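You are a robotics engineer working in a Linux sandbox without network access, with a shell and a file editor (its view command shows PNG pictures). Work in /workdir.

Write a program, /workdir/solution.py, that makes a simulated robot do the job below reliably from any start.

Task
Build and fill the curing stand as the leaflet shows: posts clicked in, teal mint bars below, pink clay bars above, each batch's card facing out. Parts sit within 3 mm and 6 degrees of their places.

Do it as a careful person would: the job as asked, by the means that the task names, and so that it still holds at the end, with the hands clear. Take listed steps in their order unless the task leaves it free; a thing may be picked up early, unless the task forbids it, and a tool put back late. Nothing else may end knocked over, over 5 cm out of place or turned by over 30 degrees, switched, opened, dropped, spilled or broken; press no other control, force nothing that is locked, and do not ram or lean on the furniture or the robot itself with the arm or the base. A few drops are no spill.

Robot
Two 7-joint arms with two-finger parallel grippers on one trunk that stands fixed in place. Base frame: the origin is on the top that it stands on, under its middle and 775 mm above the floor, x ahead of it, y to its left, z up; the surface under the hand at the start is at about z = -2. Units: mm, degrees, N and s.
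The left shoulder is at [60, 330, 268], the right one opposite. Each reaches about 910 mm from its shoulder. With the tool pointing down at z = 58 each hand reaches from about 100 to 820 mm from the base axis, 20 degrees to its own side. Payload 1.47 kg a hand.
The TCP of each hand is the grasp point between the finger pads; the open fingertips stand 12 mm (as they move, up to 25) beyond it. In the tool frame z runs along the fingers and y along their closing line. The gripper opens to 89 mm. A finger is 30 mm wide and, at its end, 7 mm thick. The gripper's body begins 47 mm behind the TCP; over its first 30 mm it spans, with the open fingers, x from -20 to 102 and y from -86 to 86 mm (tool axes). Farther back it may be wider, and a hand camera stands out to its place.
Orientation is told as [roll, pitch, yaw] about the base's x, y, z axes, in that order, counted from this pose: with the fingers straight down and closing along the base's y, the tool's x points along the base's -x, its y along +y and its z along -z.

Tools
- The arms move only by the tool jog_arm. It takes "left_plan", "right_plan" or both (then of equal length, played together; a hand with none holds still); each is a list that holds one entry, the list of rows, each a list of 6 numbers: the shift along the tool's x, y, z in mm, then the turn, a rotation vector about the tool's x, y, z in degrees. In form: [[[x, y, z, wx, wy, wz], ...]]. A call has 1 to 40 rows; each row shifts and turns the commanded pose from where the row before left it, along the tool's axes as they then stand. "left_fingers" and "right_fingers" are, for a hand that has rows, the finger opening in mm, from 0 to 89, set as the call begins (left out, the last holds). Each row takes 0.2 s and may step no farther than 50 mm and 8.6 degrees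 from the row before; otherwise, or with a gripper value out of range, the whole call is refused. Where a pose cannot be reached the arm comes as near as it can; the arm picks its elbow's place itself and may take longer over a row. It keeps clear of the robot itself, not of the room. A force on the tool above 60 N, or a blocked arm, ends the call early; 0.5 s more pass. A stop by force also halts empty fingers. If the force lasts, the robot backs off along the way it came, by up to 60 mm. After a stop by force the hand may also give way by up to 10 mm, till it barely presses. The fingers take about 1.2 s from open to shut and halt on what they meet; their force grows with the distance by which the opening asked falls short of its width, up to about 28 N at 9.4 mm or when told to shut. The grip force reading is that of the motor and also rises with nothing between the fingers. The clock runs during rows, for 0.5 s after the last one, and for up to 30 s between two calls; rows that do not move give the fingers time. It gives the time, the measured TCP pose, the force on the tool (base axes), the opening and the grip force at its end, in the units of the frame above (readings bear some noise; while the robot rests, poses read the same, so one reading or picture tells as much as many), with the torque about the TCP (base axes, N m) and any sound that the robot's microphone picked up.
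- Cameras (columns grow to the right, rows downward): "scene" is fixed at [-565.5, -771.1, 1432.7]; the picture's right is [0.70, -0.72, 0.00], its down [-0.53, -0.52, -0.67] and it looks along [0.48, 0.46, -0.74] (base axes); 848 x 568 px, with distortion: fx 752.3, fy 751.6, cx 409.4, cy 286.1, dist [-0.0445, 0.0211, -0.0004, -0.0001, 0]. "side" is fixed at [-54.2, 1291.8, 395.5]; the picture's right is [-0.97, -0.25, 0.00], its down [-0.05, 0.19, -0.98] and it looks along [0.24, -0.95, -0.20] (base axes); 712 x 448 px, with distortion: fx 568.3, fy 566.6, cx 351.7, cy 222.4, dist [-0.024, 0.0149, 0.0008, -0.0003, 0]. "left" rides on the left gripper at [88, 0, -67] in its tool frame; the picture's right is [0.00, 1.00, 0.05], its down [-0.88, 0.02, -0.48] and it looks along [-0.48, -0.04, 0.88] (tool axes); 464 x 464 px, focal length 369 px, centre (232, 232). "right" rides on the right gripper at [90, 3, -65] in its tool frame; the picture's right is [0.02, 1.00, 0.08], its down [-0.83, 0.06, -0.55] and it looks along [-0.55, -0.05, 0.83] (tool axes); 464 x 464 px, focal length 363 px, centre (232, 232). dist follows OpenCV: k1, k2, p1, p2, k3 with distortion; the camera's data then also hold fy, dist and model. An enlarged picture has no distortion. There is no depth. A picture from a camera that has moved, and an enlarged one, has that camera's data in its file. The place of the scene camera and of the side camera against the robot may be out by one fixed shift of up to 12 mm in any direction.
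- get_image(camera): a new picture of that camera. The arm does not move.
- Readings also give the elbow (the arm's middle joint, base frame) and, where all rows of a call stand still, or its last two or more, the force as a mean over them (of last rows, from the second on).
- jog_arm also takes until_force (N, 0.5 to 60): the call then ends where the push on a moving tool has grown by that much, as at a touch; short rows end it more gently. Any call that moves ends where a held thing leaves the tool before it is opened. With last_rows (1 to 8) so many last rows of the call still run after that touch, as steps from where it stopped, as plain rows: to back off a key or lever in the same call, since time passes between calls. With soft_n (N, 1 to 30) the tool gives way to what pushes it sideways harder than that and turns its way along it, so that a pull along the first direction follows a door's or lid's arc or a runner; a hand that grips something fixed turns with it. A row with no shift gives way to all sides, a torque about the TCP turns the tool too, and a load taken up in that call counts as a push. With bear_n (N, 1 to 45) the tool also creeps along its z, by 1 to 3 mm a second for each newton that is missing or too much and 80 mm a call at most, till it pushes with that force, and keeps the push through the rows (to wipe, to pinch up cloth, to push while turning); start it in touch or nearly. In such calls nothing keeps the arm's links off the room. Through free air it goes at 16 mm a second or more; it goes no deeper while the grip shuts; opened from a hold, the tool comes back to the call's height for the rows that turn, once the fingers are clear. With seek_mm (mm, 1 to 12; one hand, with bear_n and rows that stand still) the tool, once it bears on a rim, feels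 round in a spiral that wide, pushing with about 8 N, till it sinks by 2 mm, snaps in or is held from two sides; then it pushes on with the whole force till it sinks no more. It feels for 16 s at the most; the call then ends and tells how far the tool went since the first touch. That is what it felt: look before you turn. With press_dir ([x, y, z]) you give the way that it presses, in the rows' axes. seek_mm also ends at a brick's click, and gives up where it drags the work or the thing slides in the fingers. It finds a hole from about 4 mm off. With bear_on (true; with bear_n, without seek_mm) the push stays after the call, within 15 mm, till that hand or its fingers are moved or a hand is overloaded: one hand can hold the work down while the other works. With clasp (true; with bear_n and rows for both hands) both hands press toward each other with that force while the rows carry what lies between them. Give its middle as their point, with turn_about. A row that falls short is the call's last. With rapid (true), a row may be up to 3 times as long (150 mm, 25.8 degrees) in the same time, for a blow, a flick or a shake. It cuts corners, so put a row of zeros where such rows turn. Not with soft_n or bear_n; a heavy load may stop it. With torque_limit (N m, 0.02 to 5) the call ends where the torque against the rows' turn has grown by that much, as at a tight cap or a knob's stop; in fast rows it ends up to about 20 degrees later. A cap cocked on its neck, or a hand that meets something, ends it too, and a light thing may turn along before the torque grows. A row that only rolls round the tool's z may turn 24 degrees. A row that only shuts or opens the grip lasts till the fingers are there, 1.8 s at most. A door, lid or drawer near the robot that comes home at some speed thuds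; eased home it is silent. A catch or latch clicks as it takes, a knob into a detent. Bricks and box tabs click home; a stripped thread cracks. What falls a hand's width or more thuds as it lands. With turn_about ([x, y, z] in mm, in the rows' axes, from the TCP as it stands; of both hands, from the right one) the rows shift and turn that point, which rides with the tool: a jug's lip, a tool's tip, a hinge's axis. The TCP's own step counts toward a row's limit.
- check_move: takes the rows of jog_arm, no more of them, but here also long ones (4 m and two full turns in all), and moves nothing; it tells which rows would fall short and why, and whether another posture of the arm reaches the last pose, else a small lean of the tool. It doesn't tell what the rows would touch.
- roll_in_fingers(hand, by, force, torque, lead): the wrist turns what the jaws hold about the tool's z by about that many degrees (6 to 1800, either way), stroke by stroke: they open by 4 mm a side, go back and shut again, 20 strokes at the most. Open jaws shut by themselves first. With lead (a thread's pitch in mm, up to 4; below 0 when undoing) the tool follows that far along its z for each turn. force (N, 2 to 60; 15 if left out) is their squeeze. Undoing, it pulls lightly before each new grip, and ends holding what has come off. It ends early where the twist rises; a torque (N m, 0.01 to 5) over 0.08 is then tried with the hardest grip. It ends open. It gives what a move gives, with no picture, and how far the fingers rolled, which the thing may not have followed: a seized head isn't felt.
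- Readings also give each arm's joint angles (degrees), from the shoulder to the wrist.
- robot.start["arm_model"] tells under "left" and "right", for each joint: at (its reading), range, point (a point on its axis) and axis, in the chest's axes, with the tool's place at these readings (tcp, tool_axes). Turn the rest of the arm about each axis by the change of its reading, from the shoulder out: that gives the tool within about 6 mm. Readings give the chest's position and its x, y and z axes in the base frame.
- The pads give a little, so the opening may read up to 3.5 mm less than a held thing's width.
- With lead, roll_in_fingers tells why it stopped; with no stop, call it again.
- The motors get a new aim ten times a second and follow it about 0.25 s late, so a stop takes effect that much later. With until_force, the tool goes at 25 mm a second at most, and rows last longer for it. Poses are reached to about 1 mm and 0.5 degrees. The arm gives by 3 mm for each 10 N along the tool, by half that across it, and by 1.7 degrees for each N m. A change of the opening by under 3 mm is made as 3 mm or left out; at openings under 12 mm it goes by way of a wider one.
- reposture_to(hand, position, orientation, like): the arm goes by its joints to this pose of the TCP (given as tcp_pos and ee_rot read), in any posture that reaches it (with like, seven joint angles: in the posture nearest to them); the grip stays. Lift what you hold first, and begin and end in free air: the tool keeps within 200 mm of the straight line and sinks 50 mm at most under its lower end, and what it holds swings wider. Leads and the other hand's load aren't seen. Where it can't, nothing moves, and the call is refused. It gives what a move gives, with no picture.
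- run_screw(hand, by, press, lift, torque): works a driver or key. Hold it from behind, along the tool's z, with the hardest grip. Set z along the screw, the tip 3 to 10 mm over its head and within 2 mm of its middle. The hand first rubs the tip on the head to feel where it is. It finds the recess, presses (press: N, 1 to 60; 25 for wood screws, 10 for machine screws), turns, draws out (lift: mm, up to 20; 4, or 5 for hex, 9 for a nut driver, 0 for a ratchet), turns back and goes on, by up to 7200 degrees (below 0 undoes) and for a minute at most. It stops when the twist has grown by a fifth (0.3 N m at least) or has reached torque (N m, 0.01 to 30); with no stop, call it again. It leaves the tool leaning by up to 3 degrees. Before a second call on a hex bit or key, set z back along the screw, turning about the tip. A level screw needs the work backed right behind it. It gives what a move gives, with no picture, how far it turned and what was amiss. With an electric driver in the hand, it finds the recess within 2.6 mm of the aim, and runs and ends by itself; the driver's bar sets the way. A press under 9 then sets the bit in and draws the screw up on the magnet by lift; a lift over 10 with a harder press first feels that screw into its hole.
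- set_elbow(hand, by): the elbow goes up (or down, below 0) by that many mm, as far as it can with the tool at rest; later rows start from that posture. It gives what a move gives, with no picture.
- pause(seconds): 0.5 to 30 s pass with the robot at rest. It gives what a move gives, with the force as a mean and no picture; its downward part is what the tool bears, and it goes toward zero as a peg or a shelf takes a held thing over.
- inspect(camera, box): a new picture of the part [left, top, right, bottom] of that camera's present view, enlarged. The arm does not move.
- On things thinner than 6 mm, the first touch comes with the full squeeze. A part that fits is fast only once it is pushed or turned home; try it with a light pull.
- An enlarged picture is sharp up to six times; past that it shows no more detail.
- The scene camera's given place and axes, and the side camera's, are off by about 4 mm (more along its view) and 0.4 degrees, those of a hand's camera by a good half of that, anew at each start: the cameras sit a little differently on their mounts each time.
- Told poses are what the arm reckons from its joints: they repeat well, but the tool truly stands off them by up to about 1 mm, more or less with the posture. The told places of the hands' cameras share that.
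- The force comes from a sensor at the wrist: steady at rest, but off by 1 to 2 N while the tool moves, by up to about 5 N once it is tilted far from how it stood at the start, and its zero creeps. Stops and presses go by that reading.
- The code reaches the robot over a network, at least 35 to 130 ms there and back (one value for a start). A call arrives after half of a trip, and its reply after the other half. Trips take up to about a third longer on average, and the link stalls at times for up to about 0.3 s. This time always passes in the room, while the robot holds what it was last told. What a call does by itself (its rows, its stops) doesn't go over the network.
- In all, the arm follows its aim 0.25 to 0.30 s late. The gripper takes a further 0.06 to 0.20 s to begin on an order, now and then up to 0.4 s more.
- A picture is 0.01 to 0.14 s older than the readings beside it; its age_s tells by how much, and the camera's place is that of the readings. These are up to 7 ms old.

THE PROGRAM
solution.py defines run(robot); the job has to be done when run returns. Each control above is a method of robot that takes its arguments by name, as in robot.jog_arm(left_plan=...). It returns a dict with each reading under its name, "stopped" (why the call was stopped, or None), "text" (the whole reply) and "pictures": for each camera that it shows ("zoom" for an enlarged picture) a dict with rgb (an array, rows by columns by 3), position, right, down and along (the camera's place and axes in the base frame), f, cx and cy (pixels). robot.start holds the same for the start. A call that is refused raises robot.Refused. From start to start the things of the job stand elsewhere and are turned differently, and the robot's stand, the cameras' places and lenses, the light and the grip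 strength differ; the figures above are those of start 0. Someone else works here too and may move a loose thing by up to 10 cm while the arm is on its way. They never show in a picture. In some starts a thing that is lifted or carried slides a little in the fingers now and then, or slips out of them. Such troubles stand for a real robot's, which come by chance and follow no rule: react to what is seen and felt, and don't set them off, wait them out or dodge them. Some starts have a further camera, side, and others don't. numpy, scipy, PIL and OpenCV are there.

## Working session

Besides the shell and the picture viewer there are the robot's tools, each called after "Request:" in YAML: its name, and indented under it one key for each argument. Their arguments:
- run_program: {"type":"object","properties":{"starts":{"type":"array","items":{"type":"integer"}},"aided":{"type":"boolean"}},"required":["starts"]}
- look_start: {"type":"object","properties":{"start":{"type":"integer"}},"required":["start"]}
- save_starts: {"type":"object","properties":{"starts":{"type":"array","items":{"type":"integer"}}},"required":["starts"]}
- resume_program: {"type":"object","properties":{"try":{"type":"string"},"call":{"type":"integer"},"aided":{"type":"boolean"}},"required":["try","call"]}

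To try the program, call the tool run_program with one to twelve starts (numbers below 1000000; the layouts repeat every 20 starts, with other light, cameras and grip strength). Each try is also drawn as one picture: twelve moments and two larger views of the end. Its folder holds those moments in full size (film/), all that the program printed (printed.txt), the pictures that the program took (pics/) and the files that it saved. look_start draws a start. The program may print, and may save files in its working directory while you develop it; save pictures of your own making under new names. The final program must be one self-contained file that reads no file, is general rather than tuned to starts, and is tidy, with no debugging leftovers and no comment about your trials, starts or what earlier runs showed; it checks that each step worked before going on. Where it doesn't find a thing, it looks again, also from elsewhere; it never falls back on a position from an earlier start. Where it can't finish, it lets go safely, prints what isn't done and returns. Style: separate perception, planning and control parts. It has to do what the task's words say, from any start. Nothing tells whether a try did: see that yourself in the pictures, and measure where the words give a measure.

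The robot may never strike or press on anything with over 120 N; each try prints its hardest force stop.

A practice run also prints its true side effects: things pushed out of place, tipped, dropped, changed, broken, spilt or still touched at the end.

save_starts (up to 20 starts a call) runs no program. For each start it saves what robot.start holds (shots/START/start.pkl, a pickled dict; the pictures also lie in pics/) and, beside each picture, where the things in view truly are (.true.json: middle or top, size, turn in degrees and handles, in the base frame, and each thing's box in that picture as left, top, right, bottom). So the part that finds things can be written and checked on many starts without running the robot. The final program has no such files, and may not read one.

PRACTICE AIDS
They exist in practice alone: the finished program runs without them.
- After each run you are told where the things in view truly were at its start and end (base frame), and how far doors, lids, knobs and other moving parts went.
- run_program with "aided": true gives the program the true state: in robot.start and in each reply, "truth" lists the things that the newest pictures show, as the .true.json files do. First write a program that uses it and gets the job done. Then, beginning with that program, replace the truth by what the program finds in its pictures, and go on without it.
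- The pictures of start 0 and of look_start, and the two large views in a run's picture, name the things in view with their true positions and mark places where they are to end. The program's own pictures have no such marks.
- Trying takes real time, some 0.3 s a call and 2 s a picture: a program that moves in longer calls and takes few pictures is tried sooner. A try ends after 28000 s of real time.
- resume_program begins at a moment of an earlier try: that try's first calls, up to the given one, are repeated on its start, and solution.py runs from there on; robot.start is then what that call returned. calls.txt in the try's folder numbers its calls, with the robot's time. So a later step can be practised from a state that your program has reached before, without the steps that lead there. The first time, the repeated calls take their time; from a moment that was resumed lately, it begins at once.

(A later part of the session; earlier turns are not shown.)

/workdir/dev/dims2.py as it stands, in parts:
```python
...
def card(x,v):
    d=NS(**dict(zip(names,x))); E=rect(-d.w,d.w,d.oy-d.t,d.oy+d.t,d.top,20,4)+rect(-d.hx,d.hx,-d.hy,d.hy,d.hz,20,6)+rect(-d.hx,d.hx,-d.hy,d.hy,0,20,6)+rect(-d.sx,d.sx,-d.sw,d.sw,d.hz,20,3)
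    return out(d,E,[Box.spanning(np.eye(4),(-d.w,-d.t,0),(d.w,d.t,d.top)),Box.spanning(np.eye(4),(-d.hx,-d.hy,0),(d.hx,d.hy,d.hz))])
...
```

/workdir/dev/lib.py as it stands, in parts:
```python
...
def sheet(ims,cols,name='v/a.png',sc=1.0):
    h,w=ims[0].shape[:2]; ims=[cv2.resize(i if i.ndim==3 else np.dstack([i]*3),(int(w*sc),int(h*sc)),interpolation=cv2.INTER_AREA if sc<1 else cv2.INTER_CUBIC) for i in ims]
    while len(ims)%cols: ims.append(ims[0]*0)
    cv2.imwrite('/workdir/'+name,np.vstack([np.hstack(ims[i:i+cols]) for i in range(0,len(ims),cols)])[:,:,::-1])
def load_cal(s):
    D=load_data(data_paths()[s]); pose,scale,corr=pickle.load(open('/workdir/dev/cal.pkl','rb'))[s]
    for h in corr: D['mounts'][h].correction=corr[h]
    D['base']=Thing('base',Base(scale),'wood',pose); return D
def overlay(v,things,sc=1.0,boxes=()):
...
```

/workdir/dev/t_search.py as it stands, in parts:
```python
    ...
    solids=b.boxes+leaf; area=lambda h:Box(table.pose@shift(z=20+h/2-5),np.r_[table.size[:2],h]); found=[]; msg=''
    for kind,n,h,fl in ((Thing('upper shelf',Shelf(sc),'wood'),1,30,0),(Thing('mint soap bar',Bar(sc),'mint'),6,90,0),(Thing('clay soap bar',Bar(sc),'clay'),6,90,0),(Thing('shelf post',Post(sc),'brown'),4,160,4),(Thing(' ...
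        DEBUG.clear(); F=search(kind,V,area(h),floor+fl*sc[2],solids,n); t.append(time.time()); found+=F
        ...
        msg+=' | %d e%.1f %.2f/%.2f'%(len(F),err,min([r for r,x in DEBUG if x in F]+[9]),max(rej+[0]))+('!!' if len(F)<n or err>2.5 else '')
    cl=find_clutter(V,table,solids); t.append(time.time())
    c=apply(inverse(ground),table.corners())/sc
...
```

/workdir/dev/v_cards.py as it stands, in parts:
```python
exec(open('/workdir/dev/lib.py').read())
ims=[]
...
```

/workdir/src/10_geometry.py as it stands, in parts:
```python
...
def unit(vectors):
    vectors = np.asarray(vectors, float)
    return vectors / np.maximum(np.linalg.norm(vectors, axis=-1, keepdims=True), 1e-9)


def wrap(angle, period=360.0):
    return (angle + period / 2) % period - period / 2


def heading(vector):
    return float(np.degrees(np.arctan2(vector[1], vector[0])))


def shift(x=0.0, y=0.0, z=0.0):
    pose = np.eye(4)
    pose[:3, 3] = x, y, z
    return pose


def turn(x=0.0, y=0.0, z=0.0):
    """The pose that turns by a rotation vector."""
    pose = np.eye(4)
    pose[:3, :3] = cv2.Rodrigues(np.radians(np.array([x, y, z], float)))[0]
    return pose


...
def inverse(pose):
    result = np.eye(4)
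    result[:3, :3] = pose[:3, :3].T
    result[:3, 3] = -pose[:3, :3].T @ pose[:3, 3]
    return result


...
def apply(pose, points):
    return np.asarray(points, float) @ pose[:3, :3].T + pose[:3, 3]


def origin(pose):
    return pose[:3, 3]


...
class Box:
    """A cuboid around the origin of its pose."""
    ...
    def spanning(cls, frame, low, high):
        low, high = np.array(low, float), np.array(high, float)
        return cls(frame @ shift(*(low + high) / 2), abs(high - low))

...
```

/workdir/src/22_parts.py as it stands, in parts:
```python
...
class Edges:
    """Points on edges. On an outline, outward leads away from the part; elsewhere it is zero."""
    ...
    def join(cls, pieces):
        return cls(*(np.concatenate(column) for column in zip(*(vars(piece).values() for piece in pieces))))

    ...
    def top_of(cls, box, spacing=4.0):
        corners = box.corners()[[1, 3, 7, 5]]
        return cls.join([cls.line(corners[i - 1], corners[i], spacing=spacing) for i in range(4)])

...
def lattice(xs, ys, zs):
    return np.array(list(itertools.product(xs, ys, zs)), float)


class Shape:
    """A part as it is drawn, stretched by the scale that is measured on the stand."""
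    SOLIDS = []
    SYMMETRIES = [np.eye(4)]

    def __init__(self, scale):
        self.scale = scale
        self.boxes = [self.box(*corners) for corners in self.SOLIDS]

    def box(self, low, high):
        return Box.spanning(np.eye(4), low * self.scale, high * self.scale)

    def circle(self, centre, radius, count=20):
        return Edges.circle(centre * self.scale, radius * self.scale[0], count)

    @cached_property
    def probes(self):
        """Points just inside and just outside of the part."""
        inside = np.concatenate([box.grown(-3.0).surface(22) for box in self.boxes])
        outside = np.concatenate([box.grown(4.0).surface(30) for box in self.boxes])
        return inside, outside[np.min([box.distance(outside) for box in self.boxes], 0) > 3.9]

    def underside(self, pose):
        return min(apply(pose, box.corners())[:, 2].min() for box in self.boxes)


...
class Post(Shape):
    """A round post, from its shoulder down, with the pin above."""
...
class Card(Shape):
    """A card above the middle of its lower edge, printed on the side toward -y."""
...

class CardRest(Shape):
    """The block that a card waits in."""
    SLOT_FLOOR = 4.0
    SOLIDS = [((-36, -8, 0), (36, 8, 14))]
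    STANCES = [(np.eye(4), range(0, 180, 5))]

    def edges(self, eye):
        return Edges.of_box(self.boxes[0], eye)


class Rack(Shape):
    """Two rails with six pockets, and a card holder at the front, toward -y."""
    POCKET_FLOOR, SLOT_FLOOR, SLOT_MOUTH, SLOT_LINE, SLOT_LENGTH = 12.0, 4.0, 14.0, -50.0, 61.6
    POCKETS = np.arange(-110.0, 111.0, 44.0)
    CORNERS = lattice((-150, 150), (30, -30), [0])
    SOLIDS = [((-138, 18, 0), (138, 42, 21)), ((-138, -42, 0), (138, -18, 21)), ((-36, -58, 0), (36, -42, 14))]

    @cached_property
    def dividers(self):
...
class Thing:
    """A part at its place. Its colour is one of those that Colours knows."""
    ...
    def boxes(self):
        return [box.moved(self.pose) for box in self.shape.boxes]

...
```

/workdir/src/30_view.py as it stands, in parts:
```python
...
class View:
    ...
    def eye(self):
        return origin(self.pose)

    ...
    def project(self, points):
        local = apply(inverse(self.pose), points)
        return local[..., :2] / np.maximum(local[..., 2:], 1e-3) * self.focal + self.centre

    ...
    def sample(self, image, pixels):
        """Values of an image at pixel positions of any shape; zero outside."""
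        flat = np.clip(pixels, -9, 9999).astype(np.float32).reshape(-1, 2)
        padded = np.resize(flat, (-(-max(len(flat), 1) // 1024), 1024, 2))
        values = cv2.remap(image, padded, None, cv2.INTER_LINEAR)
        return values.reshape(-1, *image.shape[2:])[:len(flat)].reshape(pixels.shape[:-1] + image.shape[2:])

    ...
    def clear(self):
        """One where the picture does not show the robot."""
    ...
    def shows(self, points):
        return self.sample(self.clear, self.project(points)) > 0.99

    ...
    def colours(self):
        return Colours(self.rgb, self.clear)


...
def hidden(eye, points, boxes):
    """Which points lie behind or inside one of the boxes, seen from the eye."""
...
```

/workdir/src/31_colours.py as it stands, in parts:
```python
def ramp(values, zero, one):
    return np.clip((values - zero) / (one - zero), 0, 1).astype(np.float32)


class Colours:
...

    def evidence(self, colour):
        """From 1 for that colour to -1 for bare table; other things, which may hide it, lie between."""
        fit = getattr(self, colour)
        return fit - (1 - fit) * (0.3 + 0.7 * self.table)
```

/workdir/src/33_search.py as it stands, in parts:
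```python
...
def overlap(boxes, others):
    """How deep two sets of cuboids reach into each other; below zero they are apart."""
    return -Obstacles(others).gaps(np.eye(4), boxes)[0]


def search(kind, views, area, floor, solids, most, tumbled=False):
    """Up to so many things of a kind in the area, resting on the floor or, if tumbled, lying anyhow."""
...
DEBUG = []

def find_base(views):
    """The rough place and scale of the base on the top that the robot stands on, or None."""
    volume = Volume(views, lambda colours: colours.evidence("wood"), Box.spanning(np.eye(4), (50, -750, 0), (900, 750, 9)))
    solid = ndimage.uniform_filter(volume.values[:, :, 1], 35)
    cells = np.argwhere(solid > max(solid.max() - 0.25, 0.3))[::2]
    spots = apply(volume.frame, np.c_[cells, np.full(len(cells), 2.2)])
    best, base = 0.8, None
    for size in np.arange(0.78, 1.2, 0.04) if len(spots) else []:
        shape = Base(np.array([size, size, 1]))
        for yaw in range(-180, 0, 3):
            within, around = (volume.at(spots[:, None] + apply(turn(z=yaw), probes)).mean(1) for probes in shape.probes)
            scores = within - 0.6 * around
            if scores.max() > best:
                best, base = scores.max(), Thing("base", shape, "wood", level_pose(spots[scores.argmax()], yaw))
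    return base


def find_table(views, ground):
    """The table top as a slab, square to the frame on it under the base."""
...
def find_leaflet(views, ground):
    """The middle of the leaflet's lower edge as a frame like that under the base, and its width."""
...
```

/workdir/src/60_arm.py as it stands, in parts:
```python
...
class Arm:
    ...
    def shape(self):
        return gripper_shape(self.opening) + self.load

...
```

View /workdir/v/a.png

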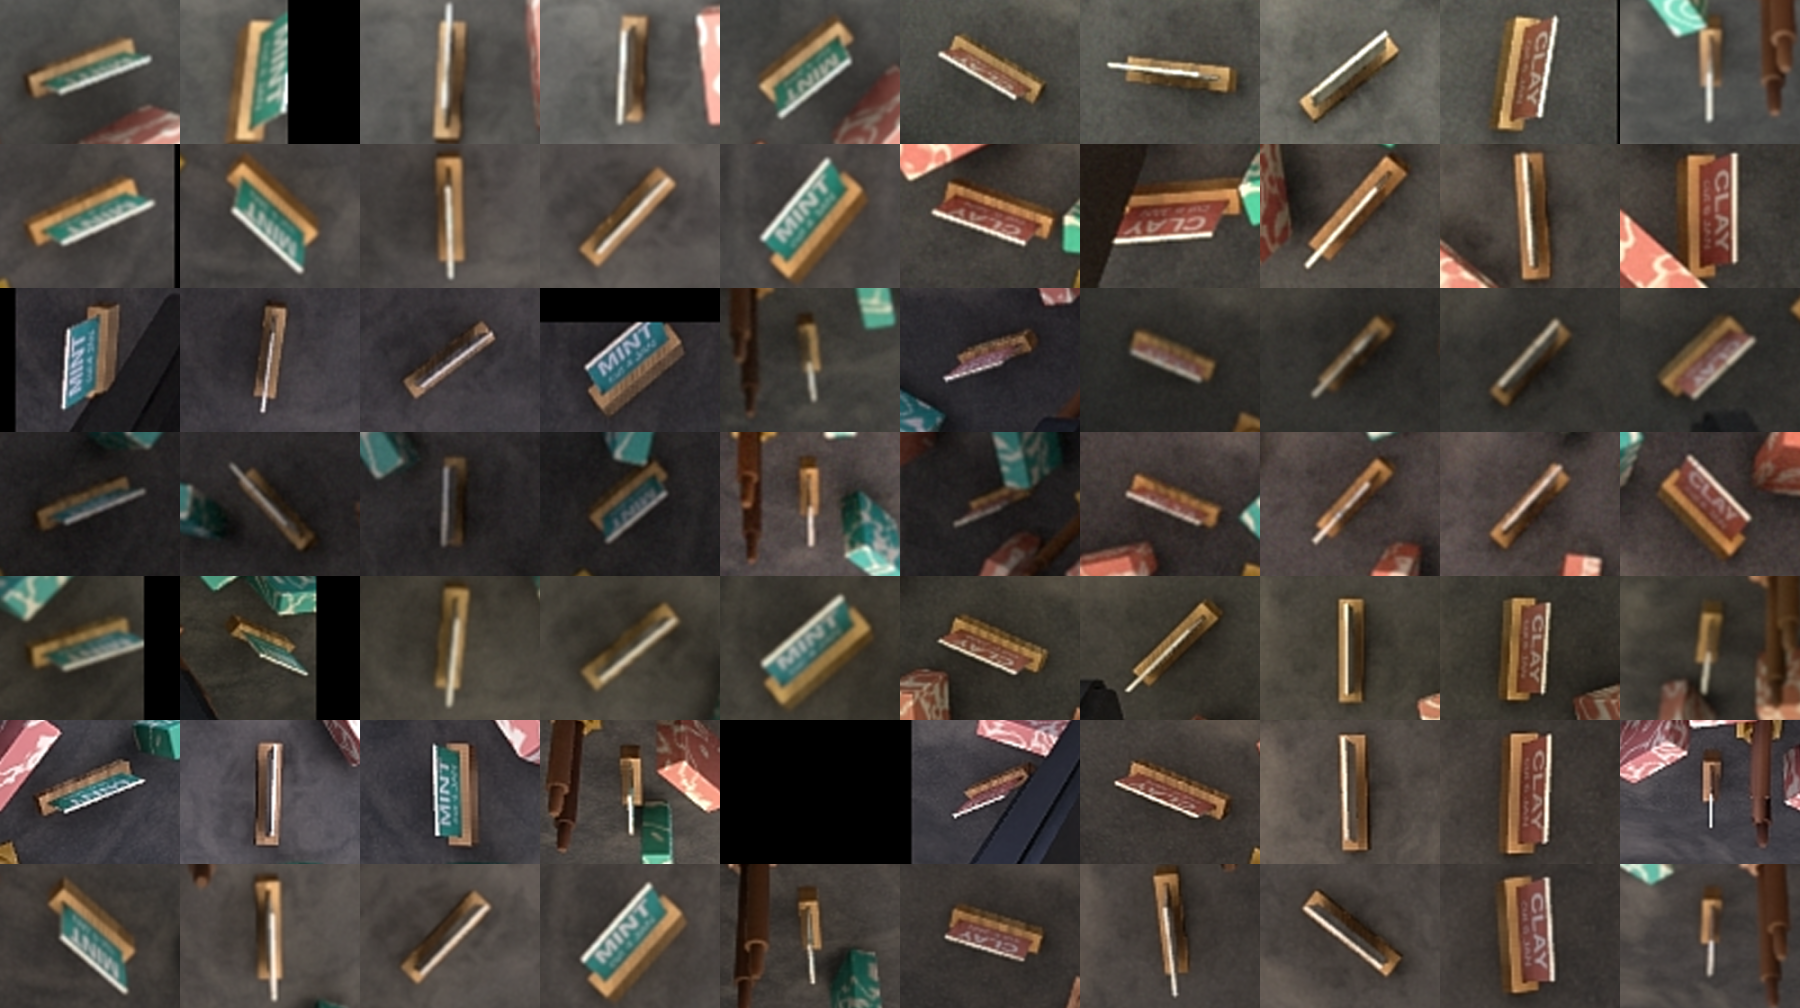

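```bash
cd /workdir && python3 - <<'EOF'
import re
p='src/22_parts.py'; s=open(p).read()
a=s.index('class CardRest(Shape):'); b=s.index('class Rack(Shape):')
s=s[:a]+'''class WaitingCard(Card):
    """A card in the block that it waits in."""
    SOLIDS = Card.SOLIDS + [((-36, -8, -4), (36, 8, 10))]
    STANCES = [(np.eye(4), range(0, 180, 3))]

    def edges(self, eye):
        return Edges.join([super().edges(eye), Edges.top_of(self.boxes[1])])

    @cached_property
    def probes(self):
        along = np.arange(-26, 27, 4)
        beside = np.r_[lattice(along[::2], (-8, 8), [self.HEIGHT]), lattice((-42, -37, 37, 42), [0], [self.HEIGHT])]
        return lattice(along, [0], [self.HEIGHT]) * self.scale, beside * self.scale


'''+s[b:]
open(p,'w').write(s)
p='src/31_colours.py'; s=open(p).read()
s=s.replace('''    def evidence(self''','''    @cached_property
    def streak(self):
        """Thin pale lines, such as the edge of a card."""
        raised_light = cv2.morphologyEx(self.light.astype(np.float32), cv2.MORPH_TOPHAT, np.ones((9, 9)))
        return cv2.dilate(ramp(raised_light, 0.15, 0.4) * ramp(self.chroma, 0.4, 0.25), np.ones((2, 2)))

    def evidence(self''')
open(p,'w').write(s)
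p='src/33_search.py'; s=open(p).read()
s=s.replace('''def find_base(views):''','''def read_card(card, views, screens):
    """The batch that a card is printed for, and its pose with the print toward -y."""
    faces = []
    for pose in (card.pose, card.pose @ turn(z=180)):
        points = apply(pose, lattice(np.arange(-24, 25, 3), [-1], np.arange(18, 36, 3)) * card.shape.scale)
        total, redness = 1.0, 0.0
        for view in views:
            facing = max(unit(origin(pose) - view.eye) @ pose[:3, 1] - 0.15, 0)
            weights = facing * view.shows(points) * ~hidden(view.eye, points, screens)
            redness += weights @ view.sample(view.colours.red, view.project(points))
            total += weights.sum()
        faces.append((redness / total, pose))
    DEBUG.append([round(f[0],2) for f in faces])
    redness, pose = max(faces, key=lambda face: abs(face[0]))
    return ("clay" if redness > 0 else "mint") if abs(redness) > 0.1 else None, pose


def find_base(views):''')
open(p,'w').write(s)
p='dev/t_search.py'; s=open(p).read()
s=s.replace("(Thing('card',CardRest(sc),'wood'),2,30,0)","(Thing('card',WaitingCard(sc),'streak'),2,70,0)")
s=s.replace("    cl=find_clutter","    for f in F: k,P=read_card(f,V,[q for g in found if g is not f for q in g.boxes]); msg+=' %s %d %s'%(k,wrap(heading(P[:3,0])-heading(ground[:3,0])),np.array(DEBUG[-1]))\n    cl=find_clutter")
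open(p,'w').write(s)
EOF
(python3 dev/t_search.py 0 1 2 3 4 5 6 7 8 9 > /tmp/a.txt 2>&1 &) ; python3 dev/t_search.py 10 11 12 13 14 15 16 17 18 19 34 > /tmp/b.txt 2>&1; cat /tmp/a.txt /tmp/b.txt | sed 's/ tab.*//'
```

```text
0  | 1 e0.8 1.46/0.00 | 6 e1.6 1.03/0.00 | 6 e1.6 1.04/0.62 | 4 e1.3 1.05/0.89 | 2 e1.1 1.31/0.76 clay 0 [0.01 0.32] mint 0 [ 0.02 -0.33]
1  | 1 e0.7 1.44/0.00 | 6 e1.2 1.15/0.00 | 6 e1.2 1.18/0.59 | 4 e0.1 1.12/0.96 | 2 e0.6 1.31/0.73 mint 0 [ 0.   -0.41] clay 0 [0.   0.39]
2  | 1 e0.8 1.36/0.00 | 6 e1.4 1.11/0.00 | 6 e1.4 1.14/0.00 | 4 e0.7 1.24/1.05 | 2 e1.4 1.26/0.00 clay 0 [0.   0.45] mint 0 [ 0.   -0.42]
3  | 1 e0.8 1.47/0.00 | 6 e0.9 1.15/0.00 | 6 e1.3 1.00/0.52 | 4 e0.4 1.12/0.78 | 2 e0.5 1.22/0.69 clay 0 [0.   0.33] mint 0 [ 0.  -0.4]
4  | 1 e0.2 1.27/0.00 | 6 e3.3 1.05/0.00!! | 6 e2.5 1.07/0.00 | 4 e0.3 1.06/1.01 | 2 e0.9 1.17/0.45 mint 0 [ 0.   -0.49] clay 0 [0.   0.21]
5  | 1 e0.7 1.42/0.00 | 6 e1.2 1.19/0.00 | 6 e1.1 1.14/0.56 | 4 e0.7 1.16/0.00 | 2 e1.0 1.31/0.76 mint 0 [ 0.01 -0.47] clay 0 [0.   0.35]
6  | 1 e0.2 1.37/0.00 | 6 e1.1 1.04/0.00 | 6 e2.0 1.12/0.71 | 4 e0.7 0.99/0.92 | 2 e0.9 1.24/0.63 mint 0 [ 0.03 -0.32] clay 0 [0.   0.35]
7  | 1 e1.5 1.38/0.00 | 6 e1.8 1.01/0.00 | 6 e1.9 1.08/0.12 | 4 e0.9 1.08/0.66 | 2 e1.5 1.21/0.63 mint 0 [ 0.  -0.3] clay 0 [0.   0.33]
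8  | 1 e0.1 1.42/0.00 | 6 e1.5 1.17/0.00 | 6 e1.3 1.17/0.58 | 3 e0.6 1.17/0.77!! | 2 e0.8 1.29/0.89 clay 0 [0.04 0.37] mint 0 [ 0.   -0.47]
9  | 1 e1.6 1.43/0.00 | 6 e1.3 1.05/0.00 | 6 e1.4 1.13/0.59 | 4 e0.6 1.20/1.12 | 2 e0.9 1.31/0.71 mint 0 [ 0.   -0.38] clay 0 [0.02 0.31]
10  | 1 e0.8 1.43/0.00 | 6 e1.4 1.07/0.00 | 6 e1.0 1.13/0.58 | 4 e0.8 1.06/0.62 | 2 e0.5 1.29/0.56 clay 0 [0.   0.33] mint 0 [ 0.   -0.28]
11  | 1 e1.9 1.42/0.00 | 6 e2.2 1.08/0.00 | 6 e2.9 1.05/0.46!! | 4 e1.9 1.07/0.81 | 2 e1.9 1.16/0.82 clay 0 [0.   0.29] mint 0 [ 0.  -0.4]
12  | 1 e0.9 1.45/0.00 | 6 e1.4 1.15/0.00 | 6 e1.1 1.15/0.59 | 4 e0.8 1.12/0.95 | 2 e1.0 1.27/0.67 mint 0 [ 0.   -0.48] clay 0 [0.   0.35]
13  | 1 e0.9 1.44/0.00 | 6 e1.9 1.12/0.00 | 6 e1.6 1.16/0.61 | 4 e0.6 1.01/0.71 | 2 e0.7 1.19/0.67 mint 0 [ 0.   -0.51] clay 0 [0.   0.33]
14  | 1 e0.1 1.43/0.00 | 6 e1.1 0.96/0.00 | 5 e99.0 1.08/0.54!! | 4 e0.5 1.15/0.84 | 2 e0.8 1.26/0.61 clay 0 [0.   0.22] mint 0 [ 0.  -0.4]
15  | 1 e1.3 1.41/0.00 | 6 e2.2 1.03/0.00 | 6 e2.0 1.15/0.60 | 4 e1.5 1.09/0.66 | 2 e1.6 1.23/0.79 clay 0 [0.   0.38] mint 0 [ 0.   -0.49]
16  | 1 e0.3 1.46/0.00 | 6 e1.9 1.08/0.00 | 6 e1.7 1.11/0.00 | 4 e0.2 1.03/0.88 | 2 e1.2 1.22/0.00 mint 0 [ 0.   -0.35] clay 0 [0.   0.32]
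17  | 1 e0.5 1.36/0.00 | 6 e1.4 1.11/0.00 | 6 e1.5 1.17/0.52 | 4 e1.1 1.02/0.53 | 2 e1.4 1.12/0.42 clay 0 [0.   0.27] mint 0 [ 0.   -0.33]
18  | 1 e0.3 1.46/0.00 | 6 e1.3 0.91/0.23 | 6 e1.1 1.05/0.61 | 4 e0.6 1.11/0.80 | 2 e0.7 1.30/0.00 clay 0 [0.  0.3] mint 0 [ 0.   -0.31]
19  | 1 e0.6 1.40/0.00 | 6 e1.5 1.04/0.00 | 6 e1.4 1.14/0.63 | 4 e0.4 1.05/1.03 | 2 e0.7 1.12/0.79 mint 0 [ 0.   -0.37] clay 0 [0.   0.27]
34  | 1 e0.8 1.46/0.00 | 6 e0.9 1.04/0.00 | 6 e1.1 1.09/0.00 | 4 e0.7 1.04/0.56 | 2 e0.4 1.32/0.00 clay 0 [0.03 0.29] mint 0 [ 0.03 -0.45]
```

```bash
cd /workdir && cat > dev/t_miss.py <<'EOF'
exec(open('/workdir/dev/lib.py').read())
ims=[]
def crops(V,c,things,boxes=()):
    k=0
    for v in V:
        if v.shows(c[None])[0] and k<6:
            p=(v.project(c)+.5)*2-.5; M=np.array([[1,0,130-p[0]],[0,1,130-p[1]]]); ims.append(cv2.warpAffine(overlay(v,things,2,boxes),M,(260,260))); k+=1
    while k<6: ims.append(np.zeros((260,260,3),np.uint8)); k+=1
for s in (14,8,9,19):
    D=load_cal(s); b=D['base']; sc=b.shape.scale; V=[v for v in D['views'] if v.tag in('first','survey','cal')]; T=D['truth']
    ground=b.pose@shift(z=-14*sc[2]); floor=ground[2,3]
    table=find_table(V,ground); lf,w=find_leaflet(V,ground)
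    leaf=[Box.spanning(lf@turn(x=-18),(-w/2-5,0,0),(w/2+5,150,.78*w))]
    solids=b.boxes+leaf; area=lambda h:Box(table.pose@shift(z=20+h/2-5),np.r_[table.size[:2],h])
    if s==14:
        DEBUG.clear(); F=search(Thing('clay soap bar',Bar(sc),'clay'),V,area(90),floor,solids,6)
        for x in T:
            if 'clay soap' in x['name'] and min(np.linalg.norm(f.position-x['centre']) for f in F)>5:
                print(x,apply(inverse(ground),x['centre']),[(r,t.position,overlap(t.boxes,solids)) for r,t in DEBUG if np.linalg.norm(t.position-x['centre'])<40]); crops(V,np.array(x['centre']),F,leaf)
    else:
        DEBUG.clear(); F=search(Thing('post',Post(sc),'brown'),V,area(160),floor+4*sc[2],solids,4)
        for r,t in DEBUG: print(s,round(r,2),apply(inverse(ground),t.position).round(),t.pose[2,2].round(1),t in F)
        if s==8:
            for e in (-1,1): crops(V,apply(ground,[e*290,60,50]),F)
        else:
            g=[t for r,t in DEBUG if t not in F and overlap(t.boxes,solids+[q for f in F for q in f.boxes])<4][0]; crops(V,apply(g.pose,[0,0,-50]),[g])
sheet(ims,6)
EOF
python3 dev/t_miss.py
```

```text
{'name': 'clay soap bar', 'centre': [538.0, -151.0, 25.0], 'size': [25.0, 69.0, 54.0], 'yaw': 3.0, 'tilt': 0, 'foot_top_z': [-2.0, 52.0]} [289.02 137.09  27.3 ] [(np.float64(0.8133172331944969), array([ 536.03, -142.53,   31.  ]), np.float64(8.702804642199752))]
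8 1.23 [-275.   56.  103.] 1.0 True
8 1.19 [-324.   55.  103.] 1.0 True
8 1.17 [324.  54. 103.] 1.0 True
8 0.77 [ 111. -520.   12.] -0.0 False
8 0.74 [ 118. -521.   12.] -0.0 False
8 0.71 [ 268. -520.   12.] -0.0 False
8 0.69 [ 356. -519.   11.] -0.0 False
8 0.69 [ 242. -521.   12.] -0.0 False
8 0.69 [ 296. -520.   12.] -0.0 False
8 0.68 [ 201. -520.   12.] -0.0 False
8 0.67 [ 324. -520.   12.] -0.0 False
8 0.64 [265.  52. 100.] 1.0 False
8 0.62 [ 182. -520.   12.] 0.0 False
8 0.62 [ 161. -520.   12.] -0.0 False
8 0.53 [ 641. -370.  103.] 1.0 False
8 0.32 [ 643. -214.  102.] 1.0 False
9 1.22 [264.  59. 109.] 1.0 True
9 1.2 [-310.   54.  109.] 1.0 True
9 1.2 [337.  59. 109.] 1.0 True
9 1.2 [-264.   59.  109.] 1.0 True
9 1.12 [-678. -423.   12.] -0.0 False
9 1.04 [-678. -407.   12.] 0.0 False
9 1.02 [-679. -325.   12.] -0.0 False
9 0.98 [ 678. -368.   12.] -0.0 False
9 0.94 [-679. -303.   12.] -0.0 False
9 0.81 [ 678. -283.   12.] -0.0 False
9 0.79 [-678. -355.   12.] 0.0 False
9 0.79 [ -10. -260.   14.] -0.0 False
9 0.79 [-679. -375.   12.] -0.0 False
9 0.78 [  32. -272.   15.] -0.0 False
9 0.34 [ 666. -373.  109.] 1.0 False
9 0.14 [-680. -354.  109.] 1.0 False
9 0.01 [-680. -390.  109.] 1.0 False
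19 1.15 [255.  59. 113.] 1.0 True
19 1.12 [323.  58. 113.] 1.0 True
19 1.1 [-323.   59.  113.] 1.0 True
19 1.05 [-254.   59.  113.] 1.0 True
19 1.03 [651. 171.  11.] -0.0 False
19 1.0 [651. 163.  12.] -0.0 False
19 0.99 [651. 118.  11.] -0.0 False
19 0.98 [652. 137.  12.] 0.0 False
19 0.98 [652.  89.  11.] 0.0 False
19 0.97 [651.  43.  12.] -0.0 False
19 0.95 [652.  70.  12.] -0.0 False
19 0.91 [651.  25.  11.] 0.0 False
19 0.88 [651. -89.  12.] 0.0 False
19 0.8 [650.   3.  12.] 0.0 False
19 0.77 [313.  57. 115.] 1.0 False
19 0.31 [ 638. -386.  113.] 1.0 False
```

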